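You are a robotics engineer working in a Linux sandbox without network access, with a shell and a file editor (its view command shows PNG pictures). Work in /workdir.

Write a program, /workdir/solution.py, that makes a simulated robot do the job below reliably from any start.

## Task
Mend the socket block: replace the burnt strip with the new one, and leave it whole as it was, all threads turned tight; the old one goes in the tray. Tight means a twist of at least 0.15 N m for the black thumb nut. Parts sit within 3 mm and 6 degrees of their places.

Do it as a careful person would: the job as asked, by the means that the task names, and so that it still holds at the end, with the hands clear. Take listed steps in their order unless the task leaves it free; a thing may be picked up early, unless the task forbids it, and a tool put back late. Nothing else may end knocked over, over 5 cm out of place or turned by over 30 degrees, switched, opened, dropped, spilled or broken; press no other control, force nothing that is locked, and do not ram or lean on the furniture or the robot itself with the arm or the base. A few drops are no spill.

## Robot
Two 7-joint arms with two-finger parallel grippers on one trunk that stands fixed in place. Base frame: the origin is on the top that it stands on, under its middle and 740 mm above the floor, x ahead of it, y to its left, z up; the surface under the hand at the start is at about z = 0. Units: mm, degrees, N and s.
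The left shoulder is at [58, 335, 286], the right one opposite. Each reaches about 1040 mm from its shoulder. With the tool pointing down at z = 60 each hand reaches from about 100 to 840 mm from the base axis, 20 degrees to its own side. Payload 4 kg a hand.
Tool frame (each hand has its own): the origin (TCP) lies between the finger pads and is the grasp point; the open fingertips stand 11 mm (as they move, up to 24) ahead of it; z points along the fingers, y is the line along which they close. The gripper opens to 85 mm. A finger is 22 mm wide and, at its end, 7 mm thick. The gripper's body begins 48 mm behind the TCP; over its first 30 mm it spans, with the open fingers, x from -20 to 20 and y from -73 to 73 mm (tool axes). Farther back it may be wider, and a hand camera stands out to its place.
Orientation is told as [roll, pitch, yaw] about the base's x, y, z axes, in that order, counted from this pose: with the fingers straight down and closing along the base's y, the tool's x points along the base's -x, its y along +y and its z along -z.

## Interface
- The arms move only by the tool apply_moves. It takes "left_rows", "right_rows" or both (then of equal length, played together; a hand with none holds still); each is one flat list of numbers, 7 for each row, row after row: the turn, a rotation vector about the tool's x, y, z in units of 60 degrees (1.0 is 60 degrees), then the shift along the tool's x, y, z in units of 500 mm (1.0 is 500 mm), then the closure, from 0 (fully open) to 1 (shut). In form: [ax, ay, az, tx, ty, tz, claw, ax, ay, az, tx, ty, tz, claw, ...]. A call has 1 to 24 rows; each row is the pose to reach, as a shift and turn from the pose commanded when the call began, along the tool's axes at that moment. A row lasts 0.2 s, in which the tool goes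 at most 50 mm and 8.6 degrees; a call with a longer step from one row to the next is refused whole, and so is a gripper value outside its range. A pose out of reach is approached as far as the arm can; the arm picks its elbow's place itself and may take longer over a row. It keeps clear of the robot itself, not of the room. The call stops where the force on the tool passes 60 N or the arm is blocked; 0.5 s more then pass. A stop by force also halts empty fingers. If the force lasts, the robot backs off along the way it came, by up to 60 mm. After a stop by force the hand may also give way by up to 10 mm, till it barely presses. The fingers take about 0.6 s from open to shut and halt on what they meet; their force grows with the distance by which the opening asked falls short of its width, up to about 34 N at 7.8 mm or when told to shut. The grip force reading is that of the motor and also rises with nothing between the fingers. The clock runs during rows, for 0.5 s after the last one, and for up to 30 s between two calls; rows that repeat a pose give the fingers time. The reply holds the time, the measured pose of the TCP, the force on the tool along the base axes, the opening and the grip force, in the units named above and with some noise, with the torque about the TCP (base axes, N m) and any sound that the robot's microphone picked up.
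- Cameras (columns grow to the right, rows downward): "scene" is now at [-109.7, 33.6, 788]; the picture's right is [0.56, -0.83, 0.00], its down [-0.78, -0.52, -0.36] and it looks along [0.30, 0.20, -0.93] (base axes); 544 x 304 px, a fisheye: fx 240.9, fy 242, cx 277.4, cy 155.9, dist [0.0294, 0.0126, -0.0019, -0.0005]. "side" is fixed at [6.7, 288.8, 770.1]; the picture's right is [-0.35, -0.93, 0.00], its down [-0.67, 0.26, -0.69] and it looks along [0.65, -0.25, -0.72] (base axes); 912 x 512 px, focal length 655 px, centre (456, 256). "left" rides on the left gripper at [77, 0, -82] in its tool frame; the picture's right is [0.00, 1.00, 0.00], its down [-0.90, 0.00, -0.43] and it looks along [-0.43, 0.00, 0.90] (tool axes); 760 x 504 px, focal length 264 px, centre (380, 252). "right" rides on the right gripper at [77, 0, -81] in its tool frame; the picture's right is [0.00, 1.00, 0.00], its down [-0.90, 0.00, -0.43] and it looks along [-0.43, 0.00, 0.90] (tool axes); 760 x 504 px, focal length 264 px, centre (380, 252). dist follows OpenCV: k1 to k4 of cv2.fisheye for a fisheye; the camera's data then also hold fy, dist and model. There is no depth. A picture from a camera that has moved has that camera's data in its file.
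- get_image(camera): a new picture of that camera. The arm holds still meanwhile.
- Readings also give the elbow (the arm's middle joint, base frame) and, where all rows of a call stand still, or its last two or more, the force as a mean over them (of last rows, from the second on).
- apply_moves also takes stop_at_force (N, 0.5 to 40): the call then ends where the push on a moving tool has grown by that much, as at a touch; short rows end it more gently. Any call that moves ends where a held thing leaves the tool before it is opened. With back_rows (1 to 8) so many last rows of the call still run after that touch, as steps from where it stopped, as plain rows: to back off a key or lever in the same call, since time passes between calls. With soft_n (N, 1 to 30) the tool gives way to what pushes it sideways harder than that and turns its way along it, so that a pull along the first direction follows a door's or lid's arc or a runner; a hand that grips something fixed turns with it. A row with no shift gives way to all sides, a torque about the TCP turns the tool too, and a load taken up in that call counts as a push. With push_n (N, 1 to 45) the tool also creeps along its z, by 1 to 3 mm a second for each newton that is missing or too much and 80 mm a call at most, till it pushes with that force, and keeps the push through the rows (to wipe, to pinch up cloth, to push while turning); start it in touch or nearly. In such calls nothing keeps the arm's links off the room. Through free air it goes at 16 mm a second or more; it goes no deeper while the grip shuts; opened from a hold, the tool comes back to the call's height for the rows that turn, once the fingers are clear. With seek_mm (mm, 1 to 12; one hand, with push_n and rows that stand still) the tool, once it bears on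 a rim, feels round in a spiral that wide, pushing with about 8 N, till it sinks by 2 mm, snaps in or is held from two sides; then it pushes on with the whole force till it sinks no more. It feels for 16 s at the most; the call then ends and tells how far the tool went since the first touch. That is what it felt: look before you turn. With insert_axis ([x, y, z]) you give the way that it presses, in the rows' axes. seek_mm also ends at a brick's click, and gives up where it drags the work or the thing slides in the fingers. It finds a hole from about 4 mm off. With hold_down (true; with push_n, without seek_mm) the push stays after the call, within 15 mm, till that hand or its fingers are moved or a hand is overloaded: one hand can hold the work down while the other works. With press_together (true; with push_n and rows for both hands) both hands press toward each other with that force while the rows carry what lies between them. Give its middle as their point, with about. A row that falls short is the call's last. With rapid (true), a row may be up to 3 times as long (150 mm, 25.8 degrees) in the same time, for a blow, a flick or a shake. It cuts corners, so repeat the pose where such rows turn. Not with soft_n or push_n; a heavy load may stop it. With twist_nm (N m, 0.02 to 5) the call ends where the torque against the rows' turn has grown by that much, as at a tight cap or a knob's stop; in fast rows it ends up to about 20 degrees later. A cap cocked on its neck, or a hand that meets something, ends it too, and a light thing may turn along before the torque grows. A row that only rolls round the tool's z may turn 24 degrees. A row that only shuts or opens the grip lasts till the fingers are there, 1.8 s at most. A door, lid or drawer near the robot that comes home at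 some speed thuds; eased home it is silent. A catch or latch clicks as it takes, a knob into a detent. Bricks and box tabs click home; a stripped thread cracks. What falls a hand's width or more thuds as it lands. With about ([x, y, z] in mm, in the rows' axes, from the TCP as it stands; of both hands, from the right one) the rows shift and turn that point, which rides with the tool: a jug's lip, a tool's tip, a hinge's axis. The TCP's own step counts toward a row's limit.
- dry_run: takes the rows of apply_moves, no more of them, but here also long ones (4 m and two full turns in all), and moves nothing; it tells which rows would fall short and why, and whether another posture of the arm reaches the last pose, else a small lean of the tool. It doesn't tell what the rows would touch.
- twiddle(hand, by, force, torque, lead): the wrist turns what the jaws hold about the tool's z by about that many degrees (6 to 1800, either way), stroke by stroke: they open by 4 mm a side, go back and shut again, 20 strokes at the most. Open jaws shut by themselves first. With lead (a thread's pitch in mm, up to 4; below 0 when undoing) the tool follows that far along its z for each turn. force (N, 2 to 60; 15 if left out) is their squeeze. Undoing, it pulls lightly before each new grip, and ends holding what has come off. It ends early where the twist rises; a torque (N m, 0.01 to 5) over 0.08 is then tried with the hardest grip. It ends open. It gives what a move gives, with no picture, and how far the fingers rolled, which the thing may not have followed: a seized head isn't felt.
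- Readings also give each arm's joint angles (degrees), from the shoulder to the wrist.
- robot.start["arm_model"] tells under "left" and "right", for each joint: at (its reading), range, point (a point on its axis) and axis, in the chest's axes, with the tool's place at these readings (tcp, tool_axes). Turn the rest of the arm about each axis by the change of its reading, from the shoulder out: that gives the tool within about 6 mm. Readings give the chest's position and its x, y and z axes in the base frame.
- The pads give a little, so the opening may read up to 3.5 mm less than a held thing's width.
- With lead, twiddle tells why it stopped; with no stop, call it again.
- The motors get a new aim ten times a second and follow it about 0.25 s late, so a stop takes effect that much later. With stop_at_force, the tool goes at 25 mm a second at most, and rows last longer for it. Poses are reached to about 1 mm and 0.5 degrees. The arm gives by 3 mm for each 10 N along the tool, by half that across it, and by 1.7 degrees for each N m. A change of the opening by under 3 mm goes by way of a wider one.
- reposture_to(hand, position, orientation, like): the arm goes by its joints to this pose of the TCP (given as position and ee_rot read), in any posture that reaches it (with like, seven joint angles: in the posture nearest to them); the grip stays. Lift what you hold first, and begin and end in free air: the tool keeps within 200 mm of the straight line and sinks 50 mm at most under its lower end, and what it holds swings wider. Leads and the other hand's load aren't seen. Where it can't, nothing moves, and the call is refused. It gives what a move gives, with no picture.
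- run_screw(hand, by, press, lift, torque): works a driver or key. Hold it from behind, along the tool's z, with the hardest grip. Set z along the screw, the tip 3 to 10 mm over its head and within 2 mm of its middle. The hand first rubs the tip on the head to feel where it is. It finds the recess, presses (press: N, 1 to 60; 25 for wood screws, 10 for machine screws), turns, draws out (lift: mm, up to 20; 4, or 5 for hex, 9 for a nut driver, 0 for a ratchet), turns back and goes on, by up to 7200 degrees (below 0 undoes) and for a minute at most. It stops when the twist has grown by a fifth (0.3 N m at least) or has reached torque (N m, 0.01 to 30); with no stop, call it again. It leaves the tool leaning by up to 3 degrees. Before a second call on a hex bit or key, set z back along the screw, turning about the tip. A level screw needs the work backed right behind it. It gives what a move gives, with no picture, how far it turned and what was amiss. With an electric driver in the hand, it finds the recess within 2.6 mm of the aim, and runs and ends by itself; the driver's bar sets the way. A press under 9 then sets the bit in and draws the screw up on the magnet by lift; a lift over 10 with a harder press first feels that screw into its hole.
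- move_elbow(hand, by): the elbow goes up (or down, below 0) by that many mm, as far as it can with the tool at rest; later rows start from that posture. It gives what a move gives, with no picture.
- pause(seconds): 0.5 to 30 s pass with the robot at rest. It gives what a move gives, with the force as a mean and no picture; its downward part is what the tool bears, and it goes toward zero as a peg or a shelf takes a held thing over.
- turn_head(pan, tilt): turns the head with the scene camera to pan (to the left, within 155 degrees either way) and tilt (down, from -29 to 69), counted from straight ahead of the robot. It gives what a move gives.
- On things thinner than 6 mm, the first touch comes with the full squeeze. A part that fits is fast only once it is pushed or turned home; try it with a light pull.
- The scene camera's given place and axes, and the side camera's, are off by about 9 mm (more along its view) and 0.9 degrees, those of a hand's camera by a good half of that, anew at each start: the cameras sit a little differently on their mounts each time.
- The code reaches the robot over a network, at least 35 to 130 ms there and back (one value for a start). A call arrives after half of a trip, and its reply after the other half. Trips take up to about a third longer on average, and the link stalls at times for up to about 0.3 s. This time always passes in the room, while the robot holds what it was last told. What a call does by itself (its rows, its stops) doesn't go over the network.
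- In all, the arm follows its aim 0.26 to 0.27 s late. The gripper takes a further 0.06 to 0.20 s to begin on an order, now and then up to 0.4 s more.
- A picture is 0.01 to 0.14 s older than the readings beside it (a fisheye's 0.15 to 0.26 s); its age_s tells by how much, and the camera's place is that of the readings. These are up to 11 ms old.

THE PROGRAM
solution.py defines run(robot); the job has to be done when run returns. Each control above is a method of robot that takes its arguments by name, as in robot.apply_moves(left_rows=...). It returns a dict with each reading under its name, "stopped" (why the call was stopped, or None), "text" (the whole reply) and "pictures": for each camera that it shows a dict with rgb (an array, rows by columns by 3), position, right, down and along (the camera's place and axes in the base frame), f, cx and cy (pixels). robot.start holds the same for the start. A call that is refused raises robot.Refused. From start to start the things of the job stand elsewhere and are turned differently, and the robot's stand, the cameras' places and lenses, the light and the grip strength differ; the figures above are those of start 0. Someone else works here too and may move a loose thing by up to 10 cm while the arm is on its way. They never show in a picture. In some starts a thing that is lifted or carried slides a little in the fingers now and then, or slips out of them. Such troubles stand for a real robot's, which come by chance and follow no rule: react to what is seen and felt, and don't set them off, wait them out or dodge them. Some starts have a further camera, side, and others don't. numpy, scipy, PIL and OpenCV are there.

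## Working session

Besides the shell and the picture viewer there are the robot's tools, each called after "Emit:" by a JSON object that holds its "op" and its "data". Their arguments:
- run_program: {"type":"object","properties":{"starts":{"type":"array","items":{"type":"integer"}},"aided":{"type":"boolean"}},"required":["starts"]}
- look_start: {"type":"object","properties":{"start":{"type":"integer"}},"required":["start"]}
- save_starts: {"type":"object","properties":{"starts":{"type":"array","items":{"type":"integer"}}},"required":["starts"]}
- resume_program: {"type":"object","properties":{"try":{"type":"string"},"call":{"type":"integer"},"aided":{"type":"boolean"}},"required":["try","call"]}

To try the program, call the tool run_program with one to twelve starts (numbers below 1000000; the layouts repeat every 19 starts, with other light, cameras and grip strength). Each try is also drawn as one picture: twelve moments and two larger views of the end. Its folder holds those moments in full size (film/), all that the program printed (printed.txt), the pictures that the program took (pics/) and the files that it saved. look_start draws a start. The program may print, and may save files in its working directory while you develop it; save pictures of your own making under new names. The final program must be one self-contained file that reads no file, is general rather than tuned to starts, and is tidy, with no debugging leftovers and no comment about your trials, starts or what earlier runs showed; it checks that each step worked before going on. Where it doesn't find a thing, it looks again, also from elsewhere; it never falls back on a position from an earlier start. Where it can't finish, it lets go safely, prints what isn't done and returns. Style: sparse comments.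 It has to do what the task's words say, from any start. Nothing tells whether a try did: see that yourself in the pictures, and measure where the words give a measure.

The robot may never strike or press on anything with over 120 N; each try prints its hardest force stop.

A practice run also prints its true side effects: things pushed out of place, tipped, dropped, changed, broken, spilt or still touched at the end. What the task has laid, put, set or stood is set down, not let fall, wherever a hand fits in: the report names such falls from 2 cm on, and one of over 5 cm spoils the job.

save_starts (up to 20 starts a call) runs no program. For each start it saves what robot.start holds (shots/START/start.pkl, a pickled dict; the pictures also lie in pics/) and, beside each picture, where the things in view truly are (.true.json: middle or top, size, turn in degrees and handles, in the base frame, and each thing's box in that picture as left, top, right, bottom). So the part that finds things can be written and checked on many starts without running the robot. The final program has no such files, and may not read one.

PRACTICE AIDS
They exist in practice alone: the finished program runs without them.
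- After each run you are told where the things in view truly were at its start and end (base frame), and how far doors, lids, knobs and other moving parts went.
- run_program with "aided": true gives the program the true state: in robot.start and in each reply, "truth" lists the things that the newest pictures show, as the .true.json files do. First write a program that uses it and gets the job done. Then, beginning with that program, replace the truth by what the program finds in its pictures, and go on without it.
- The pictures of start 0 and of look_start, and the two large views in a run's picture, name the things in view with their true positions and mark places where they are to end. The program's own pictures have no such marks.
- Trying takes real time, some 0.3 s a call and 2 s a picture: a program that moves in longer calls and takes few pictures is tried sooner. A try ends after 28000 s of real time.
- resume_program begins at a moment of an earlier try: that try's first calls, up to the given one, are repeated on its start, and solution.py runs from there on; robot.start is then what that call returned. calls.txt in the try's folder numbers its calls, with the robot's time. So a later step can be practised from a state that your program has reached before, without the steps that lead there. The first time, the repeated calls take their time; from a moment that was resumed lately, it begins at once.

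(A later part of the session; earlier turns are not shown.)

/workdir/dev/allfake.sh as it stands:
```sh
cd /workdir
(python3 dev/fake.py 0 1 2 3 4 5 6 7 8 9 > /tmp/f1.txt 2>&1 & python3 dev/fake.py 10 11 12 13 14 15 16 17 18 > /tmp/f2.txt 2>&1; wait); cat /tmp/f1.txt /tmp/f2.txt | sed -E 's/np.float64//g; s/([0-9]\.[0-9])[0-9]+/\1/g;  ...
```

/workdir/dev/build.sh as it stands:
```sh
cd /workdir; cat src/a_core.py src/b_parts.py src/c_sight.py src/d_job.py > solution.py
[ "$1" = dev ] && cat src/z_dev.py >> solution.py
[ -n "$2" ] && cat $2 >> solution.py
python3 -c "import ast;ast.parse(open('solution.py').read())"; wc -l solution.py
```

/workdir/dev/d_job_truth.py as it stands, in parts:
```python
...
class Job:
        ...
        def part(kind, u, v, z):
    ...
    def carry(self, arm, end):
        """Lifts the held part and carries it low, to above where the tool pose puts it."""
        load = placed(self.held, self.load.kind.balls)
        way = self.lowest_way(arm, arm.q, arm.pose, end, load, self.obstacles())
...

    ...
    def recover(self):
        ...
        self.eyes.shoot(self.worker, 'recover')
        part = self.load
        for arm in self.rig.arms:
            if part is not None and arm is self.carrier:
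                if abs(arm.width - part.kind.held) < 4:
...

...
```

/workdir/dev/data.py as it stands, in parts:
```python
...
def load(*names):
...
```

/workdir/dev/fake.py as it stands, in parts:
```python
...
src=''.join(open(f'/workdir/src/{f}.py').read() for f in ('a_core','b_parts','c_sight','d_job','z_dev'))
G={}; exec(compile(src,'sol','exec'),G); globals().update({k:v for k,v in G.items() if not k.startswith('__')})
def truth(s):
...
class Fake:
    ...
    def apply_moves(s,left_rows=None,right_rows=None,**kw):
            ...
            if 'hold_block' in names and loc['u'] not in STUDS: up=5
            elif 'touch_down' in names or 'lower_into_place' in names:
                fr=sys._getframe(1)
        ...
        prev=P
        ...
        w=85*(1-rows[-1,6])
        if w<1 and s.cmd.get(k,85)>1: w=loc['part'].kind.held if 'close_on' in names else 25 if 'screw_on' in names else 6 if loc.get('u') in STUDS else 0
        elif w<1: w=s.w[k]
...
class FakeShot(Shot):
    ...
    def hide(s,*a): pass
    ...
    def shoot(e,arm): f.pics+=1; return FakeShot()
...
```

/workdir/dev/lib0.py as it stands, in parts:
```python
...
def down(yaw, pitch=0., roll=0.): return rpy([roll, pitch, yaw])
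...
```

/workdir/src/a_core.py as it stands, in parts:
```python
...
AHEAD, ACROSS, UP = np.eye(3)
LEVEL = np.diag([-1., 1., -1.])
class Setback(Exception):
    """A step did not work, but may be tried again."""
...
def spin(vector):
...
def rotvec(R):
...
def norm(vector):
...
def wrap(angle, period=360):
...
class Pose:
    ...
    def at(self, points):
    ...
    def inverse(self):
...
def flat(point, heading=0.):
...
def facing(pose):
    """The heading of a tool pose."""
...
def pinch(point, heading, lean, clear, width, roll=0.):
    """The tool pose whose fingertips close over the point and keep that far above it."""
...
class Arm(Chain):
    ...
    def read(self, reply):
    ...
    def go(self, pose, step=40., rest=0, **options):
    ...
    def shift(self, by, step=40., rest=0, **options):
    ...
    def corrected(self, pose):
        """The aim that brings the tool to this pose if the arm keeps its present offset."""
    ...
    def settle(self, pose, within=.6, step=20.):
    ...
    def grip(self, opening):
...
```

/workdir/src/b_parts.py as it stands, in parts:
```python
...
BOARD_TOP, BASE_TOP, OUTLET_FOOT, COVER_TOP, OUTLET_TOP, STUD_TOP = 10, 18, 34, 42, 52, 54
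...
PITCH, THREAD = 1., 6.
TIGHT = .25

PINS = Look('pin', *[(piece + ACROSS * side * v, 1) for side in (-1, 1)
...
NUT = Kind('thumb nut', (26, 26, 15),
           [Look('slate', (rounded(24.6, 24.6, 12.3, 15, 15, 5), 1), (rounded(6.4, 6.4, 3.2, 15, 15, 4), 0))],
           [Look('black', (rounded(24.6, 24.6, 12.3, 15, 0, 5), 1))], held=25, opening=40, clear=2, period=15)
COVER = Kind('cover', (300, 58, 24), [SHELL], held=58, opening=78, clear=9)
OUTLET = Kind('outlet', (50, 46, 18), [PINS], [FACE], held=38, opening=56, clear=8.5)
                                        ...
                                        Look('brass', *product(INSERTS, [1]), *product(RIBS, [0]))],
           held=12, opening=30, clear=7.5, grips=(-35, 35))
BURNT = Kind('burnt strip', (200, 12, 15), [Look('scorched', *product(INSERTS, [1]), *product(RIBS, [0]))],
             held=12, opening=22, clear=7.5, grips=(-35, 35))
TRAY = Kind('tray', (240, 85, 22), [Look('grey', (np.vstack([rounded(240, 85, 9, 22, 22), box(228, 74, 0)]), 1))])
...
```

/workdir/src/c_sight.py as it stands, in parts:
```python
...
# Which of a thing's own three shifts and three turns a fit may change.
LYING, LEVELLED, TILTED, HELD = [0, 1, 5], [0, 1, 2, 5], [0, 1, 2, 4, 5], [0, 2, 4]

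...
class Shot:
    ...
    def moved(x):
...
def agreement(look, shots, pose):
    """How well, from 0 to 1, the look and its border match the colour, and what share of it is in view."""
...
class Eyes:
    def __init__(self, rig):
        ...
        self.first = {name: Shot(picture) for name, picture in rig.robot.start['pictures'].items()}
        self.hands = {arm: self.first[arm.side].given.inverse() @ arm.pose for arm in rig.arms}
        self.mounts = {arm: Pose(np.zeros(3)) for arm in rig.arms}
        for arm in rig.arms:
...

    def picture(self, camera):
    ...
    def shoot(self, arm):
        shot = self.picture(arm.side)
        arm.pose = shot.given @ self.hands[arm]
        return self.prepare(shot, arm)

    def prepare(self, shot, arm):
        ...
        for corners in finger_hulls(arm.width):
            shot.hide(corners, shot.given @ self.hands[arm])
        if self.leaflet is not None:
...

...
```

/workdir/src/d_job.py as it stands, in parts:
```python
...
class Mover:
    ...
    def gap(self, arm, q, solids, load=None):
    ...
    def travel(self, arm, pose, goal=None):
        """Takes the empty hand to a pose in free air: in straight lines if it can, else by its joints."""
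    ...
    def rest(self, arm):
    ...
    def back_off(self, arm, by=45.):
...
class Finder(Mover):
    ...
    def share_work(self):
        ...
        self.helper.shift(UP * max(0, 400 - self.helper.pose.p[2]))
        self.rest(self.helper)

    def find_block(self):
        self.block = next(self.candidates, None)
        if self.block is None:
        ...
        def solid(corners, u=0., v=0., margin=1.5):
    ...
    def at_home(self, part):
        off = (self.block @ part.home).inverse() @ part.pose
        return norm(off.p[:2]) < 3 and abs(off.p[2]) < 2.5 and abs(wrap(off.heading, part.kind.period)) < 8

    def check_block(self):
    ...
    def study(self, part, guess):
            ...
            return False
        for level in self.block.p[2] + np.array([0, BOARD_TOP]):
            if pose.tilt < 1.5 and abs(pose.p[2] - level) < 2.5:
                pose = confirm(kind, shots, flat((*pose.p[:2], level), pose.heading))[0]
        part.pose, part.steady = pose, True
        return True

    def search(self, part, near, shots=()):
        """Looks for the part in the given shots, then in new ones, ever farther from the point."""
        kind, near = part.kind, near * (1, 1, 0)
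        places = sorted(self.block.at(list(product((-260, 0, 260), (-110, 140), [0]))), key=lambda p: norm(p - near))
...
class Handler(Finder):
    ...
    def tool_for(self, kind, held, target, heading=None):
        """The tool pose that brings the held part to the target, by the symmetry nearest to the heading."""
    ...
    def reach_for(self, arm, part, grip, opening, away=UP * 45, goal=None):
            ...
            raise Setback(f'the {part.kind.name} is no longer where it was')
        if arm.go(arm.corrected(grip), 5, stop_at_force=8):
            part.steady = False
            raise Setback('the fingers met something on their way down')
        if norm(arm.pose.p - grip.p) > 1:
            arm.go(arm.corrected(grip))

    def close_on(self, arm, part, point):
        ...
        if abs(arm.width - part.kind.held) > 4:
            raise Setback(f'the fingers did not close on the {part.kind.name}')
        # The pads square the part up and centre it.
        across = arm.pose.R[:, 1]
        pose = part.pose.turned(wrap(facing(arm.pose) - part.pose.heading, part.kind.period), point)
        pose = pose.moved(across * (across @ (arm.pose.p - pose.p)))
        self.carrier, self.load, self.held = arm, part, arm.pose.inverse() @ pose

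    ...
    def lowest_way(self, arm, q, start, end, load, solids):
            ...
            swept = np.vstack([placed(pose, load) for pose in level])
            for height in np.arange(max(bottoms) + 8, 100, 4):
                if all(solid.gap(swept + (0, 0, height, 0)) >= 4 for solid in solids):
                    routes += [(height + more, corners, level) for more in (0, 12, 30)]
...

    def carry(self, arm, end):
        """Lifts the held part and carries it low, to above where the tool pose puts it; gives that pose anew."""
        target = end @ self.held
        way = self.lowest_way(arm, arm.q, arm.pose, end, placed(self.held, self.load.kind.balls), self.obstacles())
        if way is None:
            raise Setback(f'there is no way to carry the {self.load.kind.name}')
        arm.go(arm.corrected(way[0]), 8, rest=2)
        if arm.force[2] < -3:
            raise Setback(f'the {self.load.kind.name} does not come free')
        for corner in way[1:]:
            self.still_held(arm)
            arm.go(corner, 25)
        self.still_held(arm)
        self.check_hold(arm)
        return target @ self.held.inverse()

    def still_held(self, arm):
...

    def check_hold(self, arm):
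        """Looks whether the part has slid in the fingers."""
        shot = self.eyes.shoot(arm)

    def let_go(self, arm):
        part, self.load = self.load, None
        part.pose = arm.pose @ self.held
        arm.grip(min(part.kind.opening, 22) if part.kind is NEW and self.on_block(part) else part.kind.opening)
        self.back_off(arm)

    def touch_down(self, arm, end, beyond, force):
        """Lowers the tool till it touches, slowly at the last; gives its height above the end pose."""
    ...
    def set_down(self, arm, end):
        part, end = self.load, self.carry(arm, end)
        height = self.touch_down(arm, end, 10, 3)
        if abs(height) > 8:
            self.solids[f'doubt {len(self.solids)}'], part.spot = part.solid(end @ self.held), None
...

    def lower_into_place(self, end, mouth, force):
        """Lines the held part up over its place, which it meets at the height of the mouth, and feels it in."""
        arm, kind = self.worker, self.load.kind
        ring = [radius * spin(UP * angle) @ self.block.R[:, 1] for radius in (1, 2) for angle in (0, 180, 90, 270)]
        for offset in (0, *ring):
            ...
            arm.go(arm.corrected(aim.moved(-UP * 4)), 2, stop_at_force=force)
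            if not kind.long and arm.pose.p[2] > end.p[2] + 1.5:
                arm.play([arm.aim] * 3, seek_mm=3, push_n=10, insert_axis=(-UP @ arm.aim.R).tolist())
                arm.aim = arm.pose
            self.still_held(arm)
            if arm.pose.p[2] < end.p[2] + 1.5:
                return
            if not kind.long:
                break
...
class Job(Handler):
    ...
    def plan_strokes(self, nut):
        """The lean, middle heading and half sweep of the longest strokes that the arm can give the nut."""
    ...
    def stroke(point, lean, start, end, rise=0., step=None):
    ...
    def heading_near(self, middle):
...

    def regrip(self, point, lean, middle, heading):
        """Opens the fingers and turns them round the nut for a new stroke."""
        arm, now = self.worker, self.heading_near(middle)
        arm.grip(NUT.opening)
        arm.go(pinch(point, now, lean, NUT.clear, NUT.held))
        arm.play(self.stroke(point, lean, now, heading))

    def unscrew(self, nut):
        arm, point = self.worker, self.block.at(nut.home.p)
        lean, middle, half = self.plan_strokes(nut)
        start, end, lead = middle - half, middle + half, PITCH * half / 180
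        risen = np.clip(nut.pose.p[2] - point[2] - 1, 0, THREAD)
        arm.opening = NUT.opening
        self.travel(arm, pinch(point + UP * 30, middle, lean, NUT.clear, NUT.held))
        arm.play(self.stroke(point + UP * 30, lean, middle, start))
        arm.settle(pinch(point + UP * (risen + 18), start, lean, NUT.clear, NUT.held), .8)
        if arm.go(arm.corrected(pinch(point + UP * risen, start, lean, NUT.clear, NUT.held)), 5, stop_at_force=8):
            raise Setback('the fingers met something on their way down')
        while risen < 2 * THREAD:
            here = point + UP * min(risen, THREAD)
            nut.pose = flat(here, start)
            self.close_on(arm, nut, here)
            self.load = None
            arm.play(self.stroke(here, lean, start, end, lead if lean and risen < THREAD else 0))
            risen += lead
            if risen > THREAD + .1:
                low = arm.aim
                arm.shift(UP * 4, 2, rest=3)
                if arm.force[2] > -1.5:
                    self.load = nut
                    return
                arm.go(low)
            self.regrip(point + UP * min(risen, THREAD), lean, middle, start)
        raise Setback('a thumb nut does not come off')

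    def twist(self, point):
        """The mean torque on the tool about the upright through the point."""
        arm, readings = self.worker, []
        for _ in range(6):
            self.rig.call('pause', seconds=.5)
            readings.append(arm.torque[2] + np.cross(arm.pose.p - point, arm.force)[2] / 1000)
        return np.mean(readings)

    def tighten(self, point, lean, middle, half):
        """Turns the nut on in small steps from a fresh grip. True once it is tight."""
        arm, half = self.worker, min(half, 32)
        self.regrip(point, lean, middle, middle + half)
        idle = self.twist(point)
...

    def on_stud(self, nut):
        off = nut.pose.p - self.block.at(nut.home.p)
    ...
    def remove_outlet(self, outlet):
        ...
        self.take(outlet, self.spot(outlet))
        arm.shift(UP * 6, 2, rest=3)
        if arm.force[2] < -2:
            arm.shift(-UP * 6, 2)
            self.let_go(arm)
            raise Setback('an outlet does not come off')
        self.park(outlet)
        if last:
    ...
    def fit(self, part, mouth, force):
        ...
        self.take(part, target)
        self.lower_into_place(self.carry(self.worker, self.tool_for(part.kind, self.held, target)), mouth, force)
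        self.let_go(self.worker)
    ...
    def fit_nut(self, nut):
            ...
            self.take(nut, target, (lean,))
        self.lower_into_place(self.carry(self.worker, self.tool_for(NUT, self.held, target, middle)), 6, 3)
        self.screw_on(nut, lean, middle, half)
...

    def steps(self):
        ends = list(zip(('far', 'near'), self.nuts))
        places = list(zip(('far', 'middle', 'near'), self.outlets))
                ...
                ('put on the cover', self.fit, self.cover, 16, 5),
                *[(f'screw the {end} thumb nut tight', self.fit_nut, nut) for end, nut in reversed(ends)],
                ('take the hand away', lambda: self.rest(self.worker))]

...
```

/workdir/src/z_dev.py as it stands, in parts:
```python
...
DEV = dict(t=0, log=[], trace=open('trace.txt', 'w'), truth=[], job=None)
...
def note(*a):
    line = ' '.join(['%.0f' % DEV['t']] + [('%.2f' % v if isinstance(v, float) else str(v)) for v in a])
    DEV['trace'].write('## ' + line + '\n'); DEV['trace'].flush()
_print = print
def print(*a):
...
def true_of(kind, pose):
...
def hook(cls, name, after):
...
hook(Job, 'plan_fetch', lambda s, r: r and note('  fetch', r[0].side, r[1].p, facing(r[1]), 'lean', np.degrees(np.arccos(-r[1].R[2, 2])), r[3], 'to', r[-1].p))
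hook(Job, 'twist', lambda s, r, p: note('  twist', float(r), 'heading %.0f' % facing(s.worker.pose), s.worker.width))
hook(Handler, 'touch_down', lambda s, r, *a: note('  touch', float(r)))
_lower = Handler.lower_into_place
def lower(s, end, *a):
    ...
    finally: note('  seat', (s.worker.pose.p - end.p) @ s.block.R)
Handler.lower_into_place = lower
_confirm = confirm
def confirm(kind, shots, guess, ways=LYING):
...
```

```bash
cd /workdir && cp -r src src_014 && python3 - <<'E'
def sub(f, pairs):
    s=open(f).read()
    for a,b in pairs:
        assert s.count(a)==1,(s.count(a),a)
        s=s.replace(a,b)
    open(f,'w').write(s)
sub('src/c_sight.py',[
("LYING, LEVELLED, TILTED, HELD = [0, 1, 5], [0, 1, 2, 5], [0, 1, 2, 4, 5], [0, 2, 4]","LYING, LEVELLED, TILTED, SUNK = [0, 1, 5], [0, 1, 2, 5], [0, 1, 2, 4, 5], [1, 2]"),
("""        self.hands = {arm: self.first[arm.side].given.inverse() @ arm.pose for arm in rig.arms}
""",""),
("""        shot = self.picture(arm.side)
        arm.pose = shot.given @ self.hands[arm]
        return self.prepare(shot, arm)
""","""        return self.prepare(self.picture(arm.side), arm)
"""),
("shot.hide(corners, shot.given @ self.hands[arm])","shot.hide(corners, arm.pose)"),
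])
sub('src/b_parts.py',[
("TIGHT = .25\n","TIGHT, FIRM = .22, .33\n"),
("held=12, opening=30, clear=7.5","held=12, opening=30, clear=8.2"),
("held=12, opening=22, clear=7.5","held=12, opening=22, clear=8.2"),
])
sub('src/d_job.py',[
("""        return norm(off.p[:2]) < 3 and abs(off.p[2]) < 2.5 and abs(wrap(off.heading, part.kind.period)) < 8
""","""        high = {COVER: 5, BURNT: 6}.get(part.kind, 2.5)
        return norm(off.p[:2]) < 3 and -4 < off.p[2] < high and abs(wrap(off.heading, part.kind.period)) < 8
"""),
("""        for level in self.block.p[2] + np.array([0, BOARD_TOP]):
            if pose.tilt < 1.5 and abs(pose.p[2] - level) < 2.5:
                pose = confirm(kind, shots, flat((*pose.p[:2], level), pose.heading))[0]
        part.pose, part.steady = pose, True
        return True
""","""        part.pose, part.steady = pose, True
        rests = [z for z in (0, BOARD_TOP) if abs(pose.p[2] - self.block.p[2] - z) < 2.5 and pose.tilt < 1.5]
        for z in [part.home.p[2]] if self.at_home(part) else rests:
            part.pose = confirm(kind, shots, flat((*pose.p[:2], self.block.p[2] + z), pose.heading))[0]
        return True
"""),
("""        if arm.go(arm.corrected(grip), 5, stop_at_force=8):
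            part.steady = False
            raise Setback('the fingers met something on their way down')
        if norm(arm.pose.p - grip.p) > 1:
            arm.go(arm.corrected(grip))
""","""        self.descend(arm, part, grip)

    def descend(self, arm, part, grip):
        if not arm.go(arm.corrected(grip), 5, stop_at_force=8):
            if norm(arm.pose.p - grip.p) > 1:
                arm.go(arm.corrected(grip))
        elif norm(arm.pose.p - grip.p) > 2.5:
            part.steady = False
            raise Setback('the fingers met something on their way down')
"""),
("""            for height in np.arange(max(bottoms) + 8, 100, 4):
                if all(solid.gap(swept + (0, 0, height, 0)) >= 4 for solid in solids):""",
"""            for height in np.arange(max(bottoms) + 8, 100, 3):
                if all(solid.gap(swept + (0, 0, height - 4, 0)) >= 4 for solid in solids):"""),
("""        \"\"\"Lifts the held part and carries it low, to above where the tool pose puts it; gives that pose anew.\"\"\"
        target = end @ self.held
""","""        \"\"\"Lifts the held part and carries it low, to above where the tool pose puts it.\"\"\"
"""),
("""        arm.go(arm.corrected(way[0]), 8, rest=2)
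        if arm.force[2] < -3:
            raise Setback(f'the {self.load.kind.name} does not come free')
        for corner in way[1:]:
            self.still_held(arm)
            arm.go(corner, 25)
        self.still_held(arm)
        self.check_hold(arm)
        return target @ self.held.inverse()
""","""        if not self.comes_free(arm):
            self.let_go(arm)
            raise Setback('a part does not come free')
        arm.go(arm.corrected(way[0]), 8)
        for corner in way[1:]:
            self.still_held(arm)
            arm.go(corner, 25)
        self.still_held(arm)

    def comes_free(self, arm):
        \"\"\"Lifts the grip a little; where that takes a pull, it goes back down.\"\"\"
        arm.shift(UP * 5, 2, rest=3)
        free = arm.force[2] > -1.8
        if not free:
            arm.shift(-UP * 5, 2)
        return free
"""),
("""    def check_hold(self, arm):
        \"\"\"Looks whether the part has slid in the fingers.\"\"\"
        shot = self.eyes.shoot(arm)
""","""    def check_hold(self, arm):
        \"\"\"Looks whether the part has slid in the fingers, and takes note of it.\"\"\"
        kind, shots, pose = self.load.kind, [self.eyes.shoot(arm)], arm.pose @ self.held
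        fits = [fit(kind.marks, shots, pose.moved(-UP * down), TILTED if kind.long else SUNK) for down in (0, 7)]
        sure, seen = max(((agreement(kind.marks[0], shots, seen)[0], seen) for seen in fits), key=lambda pair: pair[0])
        slide = pose.inverse() @ seen
        if sure < .6 or norm(slide.p) > 12 or slide.tilt > 10:
            raise Setback(f'the {kind.name} does not sit well in the fingers')
        if norm(slide.p[::2]) > 2.2 or slide.tilt > 1.5:
            self.held = self.held @ Pose(slide.p * (1, 0, 1), spin(rotvec(slide.R) * ACROSS))
"""),
("""        part, end = self.load, self.carry(arm, end)
        height = self.touch_down(arm, end, 10, 3)
        if abs(height) > 8:""","""        part = self.load
        self.carry(arm, end)
        if not -8 < self.touch_down(arm, end, 10, 3) < 12:"""),
("""    def lower_into_place(self, end, mouth, force):
        \"\"\"Lines the held part up over its place, which it meets at the height of the mouth, and feels it in.\"\"\"
        arm, kind = self.worker, self.load.kind
""","""    def put_in(self, end, mouth, force):
        \"\"\"Brings the held part over its place, which it meets at the height of the mouth, and feels it in.\"\"\"
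        arm, kind, target = self.worker, self.load.kind, end @ self.held
        self.carry(arm, end)
        self.check_hold(arm)
        end, snaps = target @ self.held.inverse(), self.rig.heard.count('snap')

        def seated():
            return arm.pose.p[2] < end.p[2] + 1.5 or self.rig.heard.count('snap') > snaps
"""),
("""            if not kind.long and arm.pose.p[2] > end.p[2] + 1.5:
""","""            if not kind.long and not seated():
"""),
("""            if arm.pose.p[2] < end.p[2] + 1.5:
                return
""","""            if seated():
                return
"""),
("""    def regrip(self, point, lean, middle, heading):
        \"\"\"Opens the fingers and turns them round the nut for a new stroke.\"\"\"
        arm, now = self.worker, self.heading_near(middle)
        arm.grip(NUT.opening)
        arm.go(pinch(point, now, lean, NUT.clear, NUT.held))
        arm.play(self.stroke(point, lean, now, heading))
""","""    def turn_to(self, point, lean, middle, heading, rise=0., step=None, **options):
        \"\"\"Turns the hand round the nut's axis.\"\"\"
        arm, now = self.worker, self.heading_near(middle)
        start = pinch(point, now, lean, NUT.clear, NUT.held)
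        if norm(start.p - arm.aim.p) > .01 or norm(rotvec(start.R.T @ arm.aim.R)) > .01:
            arm.go(start, 10)
        return arm.play(self.stroke(point, lean, now, heading, rise, step), **options)

    def regrip(self, point, lean, middle, heading):
        self.worker.grip(NUT.opening)
        self.turn_to(point, lean, middle, heading)
        self.worker.grip(0.)
        if abs(self.worker.width - NUT.held) > 4:
            raise Setback('the fingers lost the thumb nut')
"""),
])
s=open('src/d_job.py').read()
a=s.index("    def unscrew(self, nut):"); b=s.index("    def on_stud(self, nut):")
s=s[:a]+'''    def unscrew(self, nut):
        arm, point = self.worker, self.block.at(nut.home.p)
        lean, middle, half = self.plan_strokes(nut)
        start, end, lead = middle - half, middle + half, PITCH * half / 180
        risen = np.clip(nut.pose.p[2] - point[2] - 1, 0, THREAD)
        arm.opening, nut.steady = NUT.opening, False
        self.travel(arm, pinch(point + UP * 30, middle, lean, NUT.clear, NUT.held))
        self.turn_to(point + UP * 30, lean, middle, start)
        arm.settle(pinch(point + UP * (risen + 18), start, lean, NUT.clear, NUT.held), .8)
        self.descend(arm, nut, pinch(point + UP * risen, start, lean, NUT.clear, NUT.held))
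        while risen < 2 * THREAD:
            here = point + UP * min(risen, THREAD)
            nut.pose = flat(here)
            self.regrip(here, lean, middle, start)
            self.turn_to(here, lean, middle, end, lead if lean and risen < THREAD else 0)
            risen += lead
            if risen > THREAD + .1:
                self.note_hold(arm, nut, here)
                if self.comes_free(arm):
                    self.turn_to(point + UP * (THREAD + 12), lean, middle, middle)
                    return
                self.load = None
        raise Setback('a thumb nut does not come off')

    def tighten(self, point, lean, middle, half):
        """Turns the nut on in small steps from a fresh grip; gives the highest twist over three steps running."""
        arm, twists, best = self.worker, [], 0.
        self.regrip(point, lean, middle, middle + half)
        for pose in self.stroke(point, lean, middle + half, middle - half, step=4):
            arm.go(pose)
            twists.append(arm.torque[2] + np.cross(arm.pose.p - point, arm.force)[2] / 1000)
            best = max(best, sum(twists[-3:]) / 3)
            if best > FIRM:
                break
        return best

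    def screw_on(self, nut, lean, middle, half):
        arm, point, left, twists = self.worker, self.block.at(nut.home.p), THREAD, []
        self.load, nut.pose = None, flat(point + UP * THREAD)
        while left > -THREAD:
            start = self.heading_near(middle)
            lead = PITCH * (start - middle + half) / 360
            met = self.turn_to(point + UP * max(left, 0), lean, middle, middle - half,
                               -lead if lean and left > 0 else 0, 5 if left - lead < .7 else None, twist_nm=.12)
            left -= PITCH * (start - self.heading_near(middle)) / 360
            here = point + UP * max(left, 0)
            if met:
                twists.append(self.tighten(here, lean, middle, min(half, 45)))
                left -= PITCH / 6
            # A weak grip slips off the lobes before the nut is firm; then it has to be tight twice over.
            if max(twists, default=0) > FIRM or sum(twist > TIGHT for twist in twists) > 1:
                arm.grip(NUT.opening)
                self.back_off(arm)
                return
            self.regrip(here, lean, middle, middle + half)
        raise Setback('a thumb nut does not draw tight')

'''+s[b:]
open('src/d_job.py','w').write(s)
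sub('src/d_job.py',[
("""    def regrip(self, point, lean, middle, heading):
        self.worker.grip(NUT.opening)
        self.turn_to(point, lean, middle, heading)
""","""    def regrip(self, point, lean, middle, heading):
        if abs(self.heading_near(middle) - heading) > 2:
            self.worker.grip(NUT.opening)
            self.turn_to(point, lean, middle, heading)
"""),
("""            raise Setback(f'the fingers did not close on the {part.kind.name}')
        # The pads square the part up and centre it.
""","""            raise Setback(f'the fingers did not close on the {part.kind.name}')
        self.note_hold(arm, part, point)

    def note_hold(self, arm, part, point):
        \"\"\"The pads square the part up and centre it.\"\"\"
"""),
("""        arm.shift(UP * 6, 2, rest=3)
        if arm.force[2] < -2:
            arm.shift(-UP * 6, 2)
            self.let_go(arm)
            raise Setback('an outlet does not come off')
""",""),
("self.lower_into_place(self.carry(self.worker, self.tool_for(part.kind, self.held, target)), mouth, force)","self.put_in(self.tool_for(part.kind, self.held, target), mouth, force)"),
("self.lower_into_place(self.carry(self.worker, self.tool_for(NUT, self.held, target, middle)), 6, 3)","self.put_in(self.tool_for(NUT, self.held, target, middle), 6, 3)"),
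("""            self.rest(self.helper)

    def in_tray""","""            self.rest(self.helper)
            self.rig.heard = ''

    def in_tray"""),
("""    def steps(self):
""","""    def press_outlets(self):
        \"\"\"Presses the outlets home again if one was heard to come loose.\"\"\"
        arm = self.worker
        if 'pop' in self.rig.heard:
            self.check_block()
            arm.grip(0.)
            for outlet in self.outlets:
                top = pinch(outlet.pose.at((-12, 0, OUTLET.size[2])), self.block.heading, 0, 0, 0)
                self.travel(arm, top.moved(UP * 12))
                if not arm.go(arm.corrected(top.moved(-UP * 8)), 2, stop_at_force=12):
                    raise Setback('the fingers did not find an outlet')
                arm.shift(UP * 20)
            self.rig.heard = ''

    def steps(self):
"""),
("""                *[(f'screw the {end} thumb nut tight', self.fit_nut, nut) for end, nut in reversed(ends)],
""","""                ('see that the outlets are home', self.press_outlets),
                *[(f'screw the {end} thumb nut tight', self.fit_nut, nut) for end, nut in reversed(ends)],
                ('see that the outlets stayed home', self.press_outlets),
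"""),
])
sub('src/z_dev.py',[
("hook(Job, 'twist', lambda s, r, p: note('  twist', float(r), 'heading %.0f' % facing(s.worker.pose), s.worker.width))","hook(Job, 'tighten', lambda s, r, *a: note('  twist', float(r), 'heading %.0f' % facing(s.worker.pose), s.worker.width))"),
("_lower = Handler.lower_into_place","_lower = Handler.put_in"),
("Handler.lower_into_place = lower","Handler.put_in = lower"),
("""            DEV['trace'].flush()
            if r.get('heard')""","""            if job.load and 'truth' in r:
                DEV['truth'] = r['truth']; T = Pose(r[job.carrier.side + '_position'], Rotation.from_euler('xyz', r[job.carrier.side + '_ee_rot'], degrees=True).as_matrix() @ LEVEL)
                DEV['trace'].write('   held %s %s\\n' % (job.load.kind.name, true_of(job.load.kind, T @ job.held)))
            DEV['trace'].flush()
            if r.get('heard')"""),
])
s=open('dev/fake.py').read().replace("'lower_into_place'","'put_in'").replace("25 if 'screw_on' in names","25 if 'regrip' in names")
open('dev/fake.py','w').write(s)
E
bash dev/build.sh dev; cat dev/allfake.sh; export OPENBLAS_NUM_THREADS=1; cd dev; python3 fake.py 0 15 2>&1 | tail -20
```

```text
1703 solution.py
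cd /workdir
(python3 dev/fake.py 0 1 2 3 4 5 6 7 8 9 > /tmp/f1.txt 2>&1 & python3 dev/fake.py 10 11 12 13 14 15 16 17 18 > /tmp/f2.txt 2>&1; wait); cat /tmp/f1.txt /tmp/f2.txt | sed -E 's/np.float64//g; s/([0-9]\.[0-9])[0-9]+/\1/g; s/  */ /g' | cut -c1-200
Traceback (most recent call last):
  File "/workdir/dev/fake.py", line 76, in <module>
    f=Fake(n); stub(f); t=time.time(); print(n,'-----')
                                       ~~~~~^^^^^^^^^^^
  File "sol", line 1624, in print
  File "/workdir/dev/fake.py", line 74, in <lambda>
    G['note']=lambda *a: note0(*a) if verbose or a[0].strip() in ('fetch','spots') else None
                                                 ^^^^^^^^^^
AttributeError: 'int' object has no attribute 'strip'
```

```bash
cd /workdir && sed -i 's/outlet.pose.at((-12, 0, OUTLET.size\[2\]))/outlet.pose.at(UP * OUTLET.size[2])/; s/point + UP \* (THREAD + 12), lean, middle, middle/point + UP * (THREAD + 8), lean, middle, middle/' src/d_job.py && python3 - <<'E'
s=open('dev/fake.py').read()
s=s.replace("if not k.startswith('__')})","if not k.startswith('__') and k!='print'})")
s=s.replace("G['note']=lambda *a: note0(*a) if verbose or a[0].strip() in ('fetch','spots') else None","G['print']=print; G['note']=lambda *a: print(*a) if verbose or a[0].strip() in ('fetch',) else None")
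open('dev/fake.py','w').write(s)
E
export OPENBLAS_NUM_THREADS=1; bash dev/allfake.sh
```

```text
0 -----
 fetch left [955.7 35. 36.2] -35.0 lean 52.9 80 to [631. -40. 36.2]
The socket block is mended and the burnt strip is in the tray.
sim 964 s, swings 2, pics 76, calls 535, cpu 28
1 -----
 fetch left [863. -61.1 37.7] -39.0 lean 45.0 34.0 to [681.3 -36.3 37.7]
The socket block is mended and the burnt strip is in the tray.
sim 965 s, swings 2, pics 76, calls 537, cpu 13
2 -----
The socket block is mended and the burnt strip is in the tray.
sim 804 s, swings 0, pics 73, calls 452, cpu 9
3 -----
 fetch left [ 858.8 -142. 30.2] -41.0 lean 52.9 48.5 to [671.6 -58. 40.2]
The socket block is mended and the burnt strip is in the tray.
sim 866 s, swings 4, pics 76, calls 473, cpu 13
4 -----
 fetch left [848. 120.5 43. ] -38.0 lean 34.9 67.5 to [614.4 -18.4 43. ]
The socket block is mended and the burnt strip is in the tray.
sim 961 s, swings 2, pics 76, calls 534, cpu 29
5 -----
 fetch left [804.5 -73. 39. ] -4.2e-14 lean 34.9 34.0 to [671.5 -40. 39. ]
The socket block is mended and the burnt strip is in the tray.
sim 955 s, swings 0, pics 76, calls 529, cpu 12
6 -----
 fetch left [915. 45.9 37.7] -39.0 lean 45.0 48.5 to [801.3 -16.3 37.7]
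 fetch left [785.2 -12. 39.3] -14.9 lean 20.0 34.0 to [745.2 -12. 39.3]
The socket block is mended and the burnt strip is in the tray.
sim 986 s, swings 2, pics 79, calls 553, cpu 12
7 -----
 fetch right [777.1 -22. 39.3] 57.0 lean 20.0 34.0 to [660.2 -0. 39.3]
The socket block is mended and the burnt strip is in the tray.
sim 873 s, swings 4, pics 76, calls 470, cpu 16
8 -----
 fetch right [968.8 -72.7 36.2] 17.0 lean 52.9 34.0 to [656.4 -30.3 36.2]
The socket block is mended and the burnt strip is in the tray.
sim 979 s, swings 5, pics 76, calls 538, cpu 16
9 -----
 fetch right [910.3 19.1 36.2] 43.0 lean 52.9 48.5 to [679. -40. 36.2]
The socket block is mended and the burnt strip is in the tray.
sim 980 s, swings 2, pics 76, calls 536, cpu 12
10 -----
 fetch left [921. 16.2 37.7] -9.0 lean 45.0 34.0 to [680.9 -20. 37.7]
The socket block is mended and the burnt strip is in the tray.
sim 959 s, swings 1, pics 76, calls 533, cpu 16
11 -----
The socket block is mended and the burnt strip is in the tray.
sim 816 s, swings 6, pics 73, calls 458, cpu 11
12 -----
 fetch left [882.1 74. 37.7] -51.0 lean 45.0 48.5 to [681.3 -36.3 37.7]
The socket block is mended and the burnt strip is in the tray.
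sim 961 s, swings 2, pics 76, calls 534, cpu 14
13 -----
 fetch left [948.4 -36.1 34.5] -23.0 lean 59.9 67.5 to [568.7 -56.9 34.5]
The socket block is mended and the burnt strip is in the tray.
sim 973 s, swings 3, pics 76, calls 536, cpu 16
14 -----
The socket block is mended and the burnt strip is in the tray.
sim 933 s, swings 1, pics 73, calls 517, cpu 9
15 -----
 fetch right [ 982.2 -155.8 26.2] -1.0 lean 52.9 80 to [627. -80. 36.2]
The socket block is mended and the burnt strip is in the tray.
sim 987 s, swings 5, pics 76, calls 541, cpu 13
16 -----
 fetch right [ 956.4 -145.9 31.7] 10.9 lean 45.0 57.0 to [656.9 -40. 41.7]
The socket block is mended and the burnt strip is in the tray.
sim 976 s, swings 2, pics 76, calls 532, cpu 13
17 -----
The socket block is mended and the burnt strip is in the tray.
sim 803 s, swings 0, pics 73, calls 449, cpu 10
18 -----
The socket block is mended and the burnt strip is in the tray.
sim 802 s, swings 2, pics 73, calls 451, cpu 9
```

```bash
cd /workdir && bash dev/build.sh dev
```

```text
1703 solution.py
```

Emit:
{"op": "run_program", "data": {"starts": [58,61,63,65,70,73], "aided": true}}

```text
start 58: the program ran to its end; ended at 1139 s after 681 calls; force stops 0; side effects: none; picture: runs/016_start58/film.png
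truly, at the start (base frame, mm): new strip middle [874.0, -70.0, 18.0], turned 141.0 degrees; orange block cover middle [655.0, 70.0, 30.0], turned 180.0 degrees; white outlet middle [725.0, 70.0, 43.0], turned 180.0 degrees; white outlet middle [655.0, 70.0, 43.0], turned 180.0 degrees; white outlet middle [585.0, 70.0, 43.0], turned 180.0 degrees; black thumb nut middle [786.0, 70.0, 49.0], turned -180.0 degrees; black thumb nut middle [524.0, 70.0, 49.0], turned -180.0 degrees; tray top [372.0, -68.0, 14.0], turned 0.0 degrees; tray middle [372.0, -68.0, 21.0], turned -180.0 degrees; grey socket block base middle [630.0, 92.0, 32.0], turned 180.0 degrees; plywood repair board middle [655.0, 10.0, 8.0], turned -180.0 degrees; socket block leaflet middle [661.0, -265.0, 133.0], turned 177.0 degrees
truly, at the end (base frame, mm): new strip middle [656.0, 84.0, 26.0], turned 179.0 degrees; orange block cover middle [655.0, 70.0, 30.0], turned 179.0 degrees; white outlet middle [725.0, 70.0, 43.0], turned 179.0 degrees; white outlet middle [655.0, 70.0, 43.0], turned 180.0 degrees; white outlet middle [585.0, 71.0, 43.0], turned 179.0 degrees; black thumb nut middle [786.0, 69.0, 49.0], turned -148.0 degrees; black thumb nut middle [524.0, 71.0, 49.0], turned -137.0 degrees; burnt strip middle [373.0, -67.0, 22.0], turned 179.0 degrees; tray top [372.0, -67.0, 14.0], turned 0.0 degrees
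1138 The socket block is mended and the burnt strip is in the tray.

start 61: the program ran to its end; ended at 1263 s after 756 calls; force stops 0; side effects: none; picture: runs/016_start61/film.png
truly, at the start (base frame, mm): new strip middle [872.0, 43.0, 18.0], turned -78.0 degrees; orange block cover middle [655.0, 70.0, 30.0], turned 180.0 degrees; white outlet middle [725.0, 70.0, 43.0], turned 180.0 degrees; white outlet middle [655.0, 70.0, 43.0], turned 180.0 degrees; white outlet middle [585.0, 70.0, 43.0], turned 180.0 degrees; black thumb nut middle [786.0, 70.0, 49.0], turned -180.0 degrees; black thumb nut middle [524.0, 70.0, 49.0], turned -180.0 degrees; tray top [372.0, -68.0, 14.0], turned 0.0 degrees; tray middle [372.0, -68.0, 21.0], turned -180.0 degrees; grey socket block base middle [630.0, 92.0, 32.0], turned 180.0 degrees; socket block leaflet middle [567.0, -285.0, 133.0], turned -175.0 degrees; plywood repair board middle [655.0, 10.0, 8.0], turned -180.0 degrees
truly, at the end (base frame, mm): new strip middle [656.0, 84.0, 26.0], turned 0.0 degrees; orange block cover middle [656.0, 69.0, 30.0], turned 180.0 degrees; white outlet middle [726.0, 69.0, 43.0], turned 179.0 degrees; white outlet middle [656.0, 69.0, 43.0], turned 179.0 degrees; white outlet middle [586.0, 70.0, 43.0], turned 179.0 degrees; black thumb nut middle [787.0, 69.0, 49.0], turned -146.0 degrees; black thumb nut middle [525.0, 70.0, 49.0], turned -128.0 degrees; burnt strip middle [373.0, -70.0, 22.0], turned -180.0 degrees; tray top [373.0, -68.0, 14.0], turned 0.0 degrees; socket block leaflet middle [567.0, -285.0, 133.0], turned -175.0 degrees
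79 Setback: stopped in row 6 (left hand): the held thing left the tool.
1263 The socket block is mended and the burnt strip is in the tray.

start 63: the program ran to its end; ended at 1688 s after 970 calls; force stops 0; side effects: none; picture: runs/016_start63/film.png
truly, at the start (base frame, mm): new strip middle [926.0, 37.0, 18.0], turned -59.0 degrees; orange block cover middle [655.0, 70.0, 30.0], turned 180.0 degrees; white outlet middle [725.0, 70.0, 43.0], turned 180.0 degrees; white outlet middle [655.0, 70.0, 43.0], turned 180.0 degrees; white outlet middle [585.0, 70.0, 43.0], turned 180.0 degrees; black thumb nut middle [786.0, 70.0, 49.0], turned -180.0 degrees; black thumb nut middle [524.0, 70.0, 49.0], turned -180.0 degrees; tray top [564.0, -48.0, 14.0], turned 165.0 degrees; socket block leaflet middle [557.0, -284.0, 133.0], turned -171.0 degrees; tray middle [564.0, -48.0, 21.0], turned -15.0 degrees; grey socket block base middle [630.0, 92.0, 32.0], turned 180.0 degrees; plywood repair board middle [655.0, 10.0, 8.0], turned -180.0 degrees
truly, at the end (base frame, mm): new strip middle [654.0, 88.0, 26.0], turned 0.0 degrees; orange block cover middle [654.0, 73.0, 30.0], turned -180.0 degrees; white outlet middle [724.0, 73.0, 43.0], turned 180.0 degrees; white outlet middle [654.0, 73.0, 43.0], turned -180.0 degrees; white outlet middle [584.0, 74.0, 43.0], turned -180.0 degrees; black thumb nut middle [785.0, 73.0, 49.0], turned -157.0 degrees; black thumb nut middle [523.0, 73.0, 49.0], turned -105.0 degrees; burnt strip middle [563.0, -45.0, 22.0], turned 165.0 degrees; tray top [562.0, -46.0, 14.0], turned 165.0 degrees; socket block leaflet middle [557.0, -284.0, 133.0], turned -171.0 degrees
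66 Setback: the new strip is no longer where it was.
755 Setback: the outlet slipped out of the fingers.
1076 Setback: a thumb nut is tight before it is down.
1595 Setback: the fingers did not find an outlet.
1610 Setback: the fingers did not find an outlet.
1623 Setback: the fingers did not find an outlet.
1636 Setback: the fingers did not find an outlet.
1650 Setback: the fingers did not find an outlet.
1666 Setback: the fingers did not find an outlet.
1679 Setback: the fingers did not find an outlet.
1688 Stopped, as a step failed every time. Not done: see that the outlets stayed home; take the hand away.

start 65: the program ran to its end; ended at 1162 s after 665 calls; force stops 0; side effects: none; picture: runs/016_start65/film.png
truly, at the start (base frame, mm): new strip middle [1007.0, -61.0, 18.0], turned 17.0 degrees; orange block cover middle [655.0, 70.0, 30.0], turned 180.0 degrees; white outlet middle [725.0, 70.0, 43.0], turned 180.0 degrees; white outlet middle [655.0, 70.0, 43.0], turned 180.0 degrees; white outlet middle [585.0, 70.0, 43.0], turned 180.0 degrees; black thumb nut middle [786.0, 70.0, 49.0], turned -180.0 degrees; black thumb nut middle [524.0, 70.0, 49.0], turned -180.0 degrees; tray top [372.0, -68.0, 14.0], turned 0.0 degrees; tray middle [372.0, -68.0, 21.0], turned -180.0 degrees; socket block leaflet middle [671.0, -297.0, 133.0], turned -180.0 degrees; plywood repair board middle [655.0, 10.0, 8.0], turned -180.0 degrees; grey socket block base middle [630.0, 92.0, 32.0], turned 180.0 degrees
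truly, at the end (base frame, mm): new strip middle [655.0, 84.0, 26.0], turned 0.0 degrees; orange block cover middle [656.0, 70.0, 30.0], turned 180.0 degrees; white outlet middle [725.0, 70.0, 43.0], turned 180.0 degrees; white outlet middle [655.0, 70.0, 43.0], turned 180.0 degrees; white outlet middle [585.0, 70.0, 43.0], turned 180.0 degrees; black thumb nut middle [786.0, 69.0, 49.0], turned 172.0 degrees; black thumb nut middle [524.0, 70.0, 49.0], turned -135.0 degrees; burnt strip middle [372.0, -68.0, 22.0], turned 180.0 degrees; tray top [372.0, -68.0, 14.0], turned 0.0 degrees
1162 The socket block is mended and the burnt strip is in the tray.

start 70: the program ran to its end; ended at 1182 s after 695 calls; force stops 0; side effects: none; picture: runs/016_start70/film.png
truly, at the start (base frame, mm): new strip middle [997.0, -107.0, 18.0], turned 117.0 degrees; orange block cover middle [655.0, 70.0, 30.0], turned 180.0 degrees; white outlet middle [725.0, 70.0, 43.0], turned 180.0 degrees; white outlet middle [655.0, 70.0, 43.0], turned 180.0 degrees; white outlet middle [585.0, 70.0, 43.0], turned 180.0 degrees; black thumb nut middle [786.0, 70.0, 49.0], turned -180.0 degrees; black thumb nut middle [524.0, 70.0, 49.0], turned -180.0 degrees; tray top [372.0, -68.0, 14.0], turned 0.0 degrees; tray middle [372.0, -68.0, 21.0], turned -180.0 degrees; socket block leaflet middle [652.0, -292.0, 133.0], turned 176.0 degrees; grey socket block base middle [630.0, 92.0, 32.0], turned 180.0 degrees; plywood repair board middle [655.0, 10.0, 8.0], turned -180.0 degrees
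truly, at the end (base frame, mm): new strip middle [656.0, 83.0, 26.0], turned 180.0 degrees; orange block cover middle [656.0, 69.0, 30.0], turned 180.0 degrees; white outlet middle [726.0, 69.0, 43.0], turned 180.0 degrees; white outlet middle [656.0, 69.0, 43.0], turned 179.0 degrees; white outlet middle [586.0, 69.0, 43.0], turned 179.0 degrees; black thumb nut middle [787.0, 68.0, 49.0], turned -169.0 degrees; black thumb nut middle [525.0, 70.0, 49.0], turned -138.0 degrees; burnt strip middle [372.0, -70.0, 22.0], turned 180.0 degrees; tray top [372.0, -69.0, 14.0], turned 0.0 degrees
1182 The socket block is mended and the burnt strip is in the tray.

start 73: the program ran to its end; ended at 1008 s after 672 calls; force stops 0; side effects: none; picture: runs/016_start73/film.png
truly, at the start (base frame, mm): new strip middle [993.0, -151.0, 14.0], turned 161.0 degrees; orange block cover middle [655.0, 70.0, 30.0], turned 180.0 degrees; white outlet middle [725.0, 70.0, 43.0], turned 180.0 degrees; white outlet middle [655.0, 70.0, 43.0], turned 180.0 degrees; white outlet middle [585.0, 70.0, 43.0], turned 180.0 degrees; black thumb nut middle [786.0, 70.0, 49.0], turned -180.0 degrees; black thumb nut middle [524.0, 70.0, 49.0], turned -180.0 degrees; tray top [372.0, -68.0, 14.0], turned 0.0 degrees; socket block leaflet middle [584.0, -285.0, 133.0], turned 174.0 degrees; tray middle [372.0, -68.0, 21.0], turned -180.0 degrees; plywood repair board middle [655.0, 10.0, 8.0], turned -180.0 degrees; grey socket block base middle [630.0, 92.0, 32.0], turned 180.0 degrees
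truly, at the end (base frame, mm): blue contact strip middle [656.0, 57.0, 26.0], turned 180.0 degrees; new strip middle [656.0, 85.0, 26.0], turned -180.0 degrees; orange block cover middle [656.0, 77.0, 44.0], turned -179.0 degrees; white outlet middle [726.0, 72.0, 43.0], turned -179.0 degrees; white outlet middle [656.0, 72.0, 43.0], turned -180.0 degrees; white outlet middle [586.0, 71.0, 43.0], turned -180.0 degrees; black thumb nut middle [794.0, 191.0, 8.0], turned -112.0 degrees; black thumb nut middle [446.0, 201.0, 8.0], turned -82.0 degrees; burnt strip middle [372.0, -65.0, 22.0], turned 180.0 degrees; tray top [372.0, -67.0, 14.0], turned 0.0 degrees; socket block leaflet middle [584.0, -285.0, 133.0], turned 174.0 degrees
98 Setback: there is no way to carry the new strip.
580 Setback: the left arm has no room for a pose.
691 Setback: the new strip is no longer where it was.
911 Setback: the cover is not in its place.
924 Setback: the fingers did not close on the cover.
940 Setback: the fingers did not close on the cover.
956 Setback: the fingers did not close on the cover.
972 Setback: the fingers did not close on the cover.
989 Setback: the fingers did not close on the cover.
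1002 Setback: the socket block does not show well.
1008 Stopped, as a step failed every time. Not done: put on the cover; see that the outlets are home; screw the near thumb nut tight; screw the far thumb nut tight; see that the outlets stayed home; take the hand away.
```

```bash
cd /workdir; grep "^##" runs/016_start73/trace.txt | grep -v "block \[" | cut -c1-170 | sed -n 1,140p | grep -v "located\|touch 0\|touch -0"; 
```

```text
## 0 ==== find_block  cpu 1
## 29   mount [-3.5  3.9 -0.9] [-0.1  0.2  0.2]
## 29 ==== wrapped  cpu 8
## 43   study tray True [-282.1 -138.6   10. ] -179.90 tilt 0.0 err [0.6 0.7 0.4] yaw -0.0 truetilt 0
## 68   study new strip True [ 338.2 -220.9    5.7] 161.40 tilt 3.2 err [ 0.1  0.2 -0.4] yaw 0.3 truetilt 10
## 68   leaflet (array([ -70.6, -363.1,    0. ]), np.float64(-6.3), 'tilt 0.0')
## 68 ==== wrapped  cpu 20
## 80   fetch left [ 897.1 -118.1   35.3] -18.65 lean 60.00 34.00 to [632.  -79.2  33.9]
## 98 Setback: there is no way to carry the new strip.
## 115   study new strip True [ 338.8 -222.4    5.5] 161.60 tilt 3.1 err [ 0.7  0.6 -0.6] yaw -0.5 truetilt 10
## 120   fetch left [ 899.7 -118.1   36.7] -28.46 lean 53.00 41.05 to [593.3 -39.1  35.7]
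## 143   touch -2.01
## 151   study new strip True [  41.7 -110.5   10. ] 179.30 tilt 0.0 err [-0.5  1.2 -0.1] yaw 0.2 truetilt 0
## 151   spots [140. 120.   0.] [-210.  130.    0.] [ 70. 180.   0.] [ -0. 180.   0.] [-150.  130.    0.] [  0. 270.   0.] [  0. 120.   0.]
## 151 ==== remove thumb nut cpu 33
## 361 ==== remove thumb nut cpu 34
## 487 ==== remove cover cpu 35
## 517 ==== remove_outlet outlet cpu 36
## 546   heard pop ['comes_free', 'carry', 'set_down']
## 555 ==== remove_outlet outlet cpu 37
## 569   heard pop ['comes_free', 'carry', 'set_down']
## 578 ==== remove_outlet outlet cpu 37
## 580 Setback: the left arm has no room for a pose.
## 620   heard pop ['grip', 'close_on', 'take']
## 648 ==== discard_strip  cpu 42
## 681   study burnt strip True [-282.7 -137.8   14.2] -0.10 tilt 0.6 err [0.2 0.3 0.1] yaw -0.2 truetilt 0
## 682 ==== fit new strip cpu 43
## 691 Setback: the new strip is no longer where it was.
## 703   study new strip True [ -29.6 -133.9   10. ] 179.50 tilt 0.0 err [-0.2  0.5 -0.1] yaw 0.3 truetilt 0
## 716   hold new strip err [ 0.3 -0.6  0.1] yaw 0.5 truetilt 0 changed [0. 0. 0.] [0. 0. 0.]
## 726   seat [ 1.2 -1.   0.2]
## 733   study new strip True [ 1.  13.4 18. ] 179.70 tilt 0.0 err [-0.2  0.8 -0.1] yaw -0.5 truetilt 0
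## 733 ==== fit outlet cpu 48
## 752   hold outlet err [-0.5  0.3  0.2] yaw 0.1 truetilt 0 changed [0. 0. 0.] [0. 0. 0.]
## 763   heard snap ['put_in', 'lower', 'fit']
## 763   seat [-0.6 -0.9 -0.7]
## 769   study outlet True [69.7 -0.3 34. ] 0.20 tilt 0.0 err [0.3 0.9 0.4] yaw 0.0 truetilt 0
## 769 ==== fit outlet cpu 49
## 790   hold outlet err [-0.3 -0.   0.4] yaw 0.9 truetilt 1 changed [0. 0. 0.] [0. 0. 0.]
## 801   heard snap ['put_in', 'lower', 'fit']
## 801   seat [ 0.3 -1.1 -0.7]
## 807   study outlet True [ 0.6 -0.2 34. ] -0.70 tilt 0.0 err [0.  0.8 0.4] yaw 0.2 truetilt 0
## 807 ==== fit outlet cpu 50
## 826   hold outlet err [ 0.2  0.3 -0.1] yaw -1.2 truetilt 0 changed [0. 0. 0.] [0. 0. 0.]
## 835   heard snap ['put_in', 'lower', 'fit']
## 835   seat [ 0.1 -0.9 -0.6]
## 841   study outlet True [-70.1  -0.   34. ] 0.40 tilt 0.0 err [-0.1  1.2  0.4] yaw -0.7 truetilt 0
## 841 ==== fit cover cpu 51
## 859   hold cover err [-0.2  0.4 -0.4] yaw 0.1 truetilt 0 changed [0. 0. 0.] [0. 0. 0.]
## 875   heard pop ['put_in', 'lower', 'fit']
## 883   heard pop ['settle', 'put_in', 'lower']
## 901   heard pop ['settle', 'put_in', 'lower']
## 904   heard snap ['put_in', 'lower', 'fit']
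## 904   seat [ 0.   2.4 16. ]
## 911   study cover True [ 0.1 -0.2 31.5] 0.00 tilt 0.3 err [ 0.1  1.1 -1.1] yaw -0.1 truetilt 23
## 911 Setback: the cover is not in its place.
## 924 Setback: the fingers did not close on the cover.
## 932   study cover True [-0.   0.6 31.1] -0.20 tilt 0.3 err [ 0.2  0.1 -1.5] yaw -0.1 truetilt 22
## 940 Setback: the fingers did not close on the cover.
## 948   study cover True [ 0.3  0.7 31.6] -0.20 tilt 0.3 err [ 0.3  0.2 -1. ] yaw -0.1 truetilt 23
## 956 Setback: the fingers did not close on the cover.
## 965   study cover True [-0.1  1.1 31.7] -0.20 tilt 0.3 err [ 0.   0.7 -0.9] yaw -0.0 truetilt 23
## 972 Setback: the fingers did not close on the cover.
## 981   study cover True [ 0.   1.3 31.4] -0.30 tilt 0.3 err [ 0.1  0.8 -1.2] yaw -0.1 truetilt 23
## 989 Setback: the fingers did not close on the cover.
## 1002 Setback: the socket block does not show well.
## 1008 Stopped, as a step failed every time. Not done: put on the cover; see that the outlets are home; screw the near thumb nut tight; screw the far thumb nut tight; se
```

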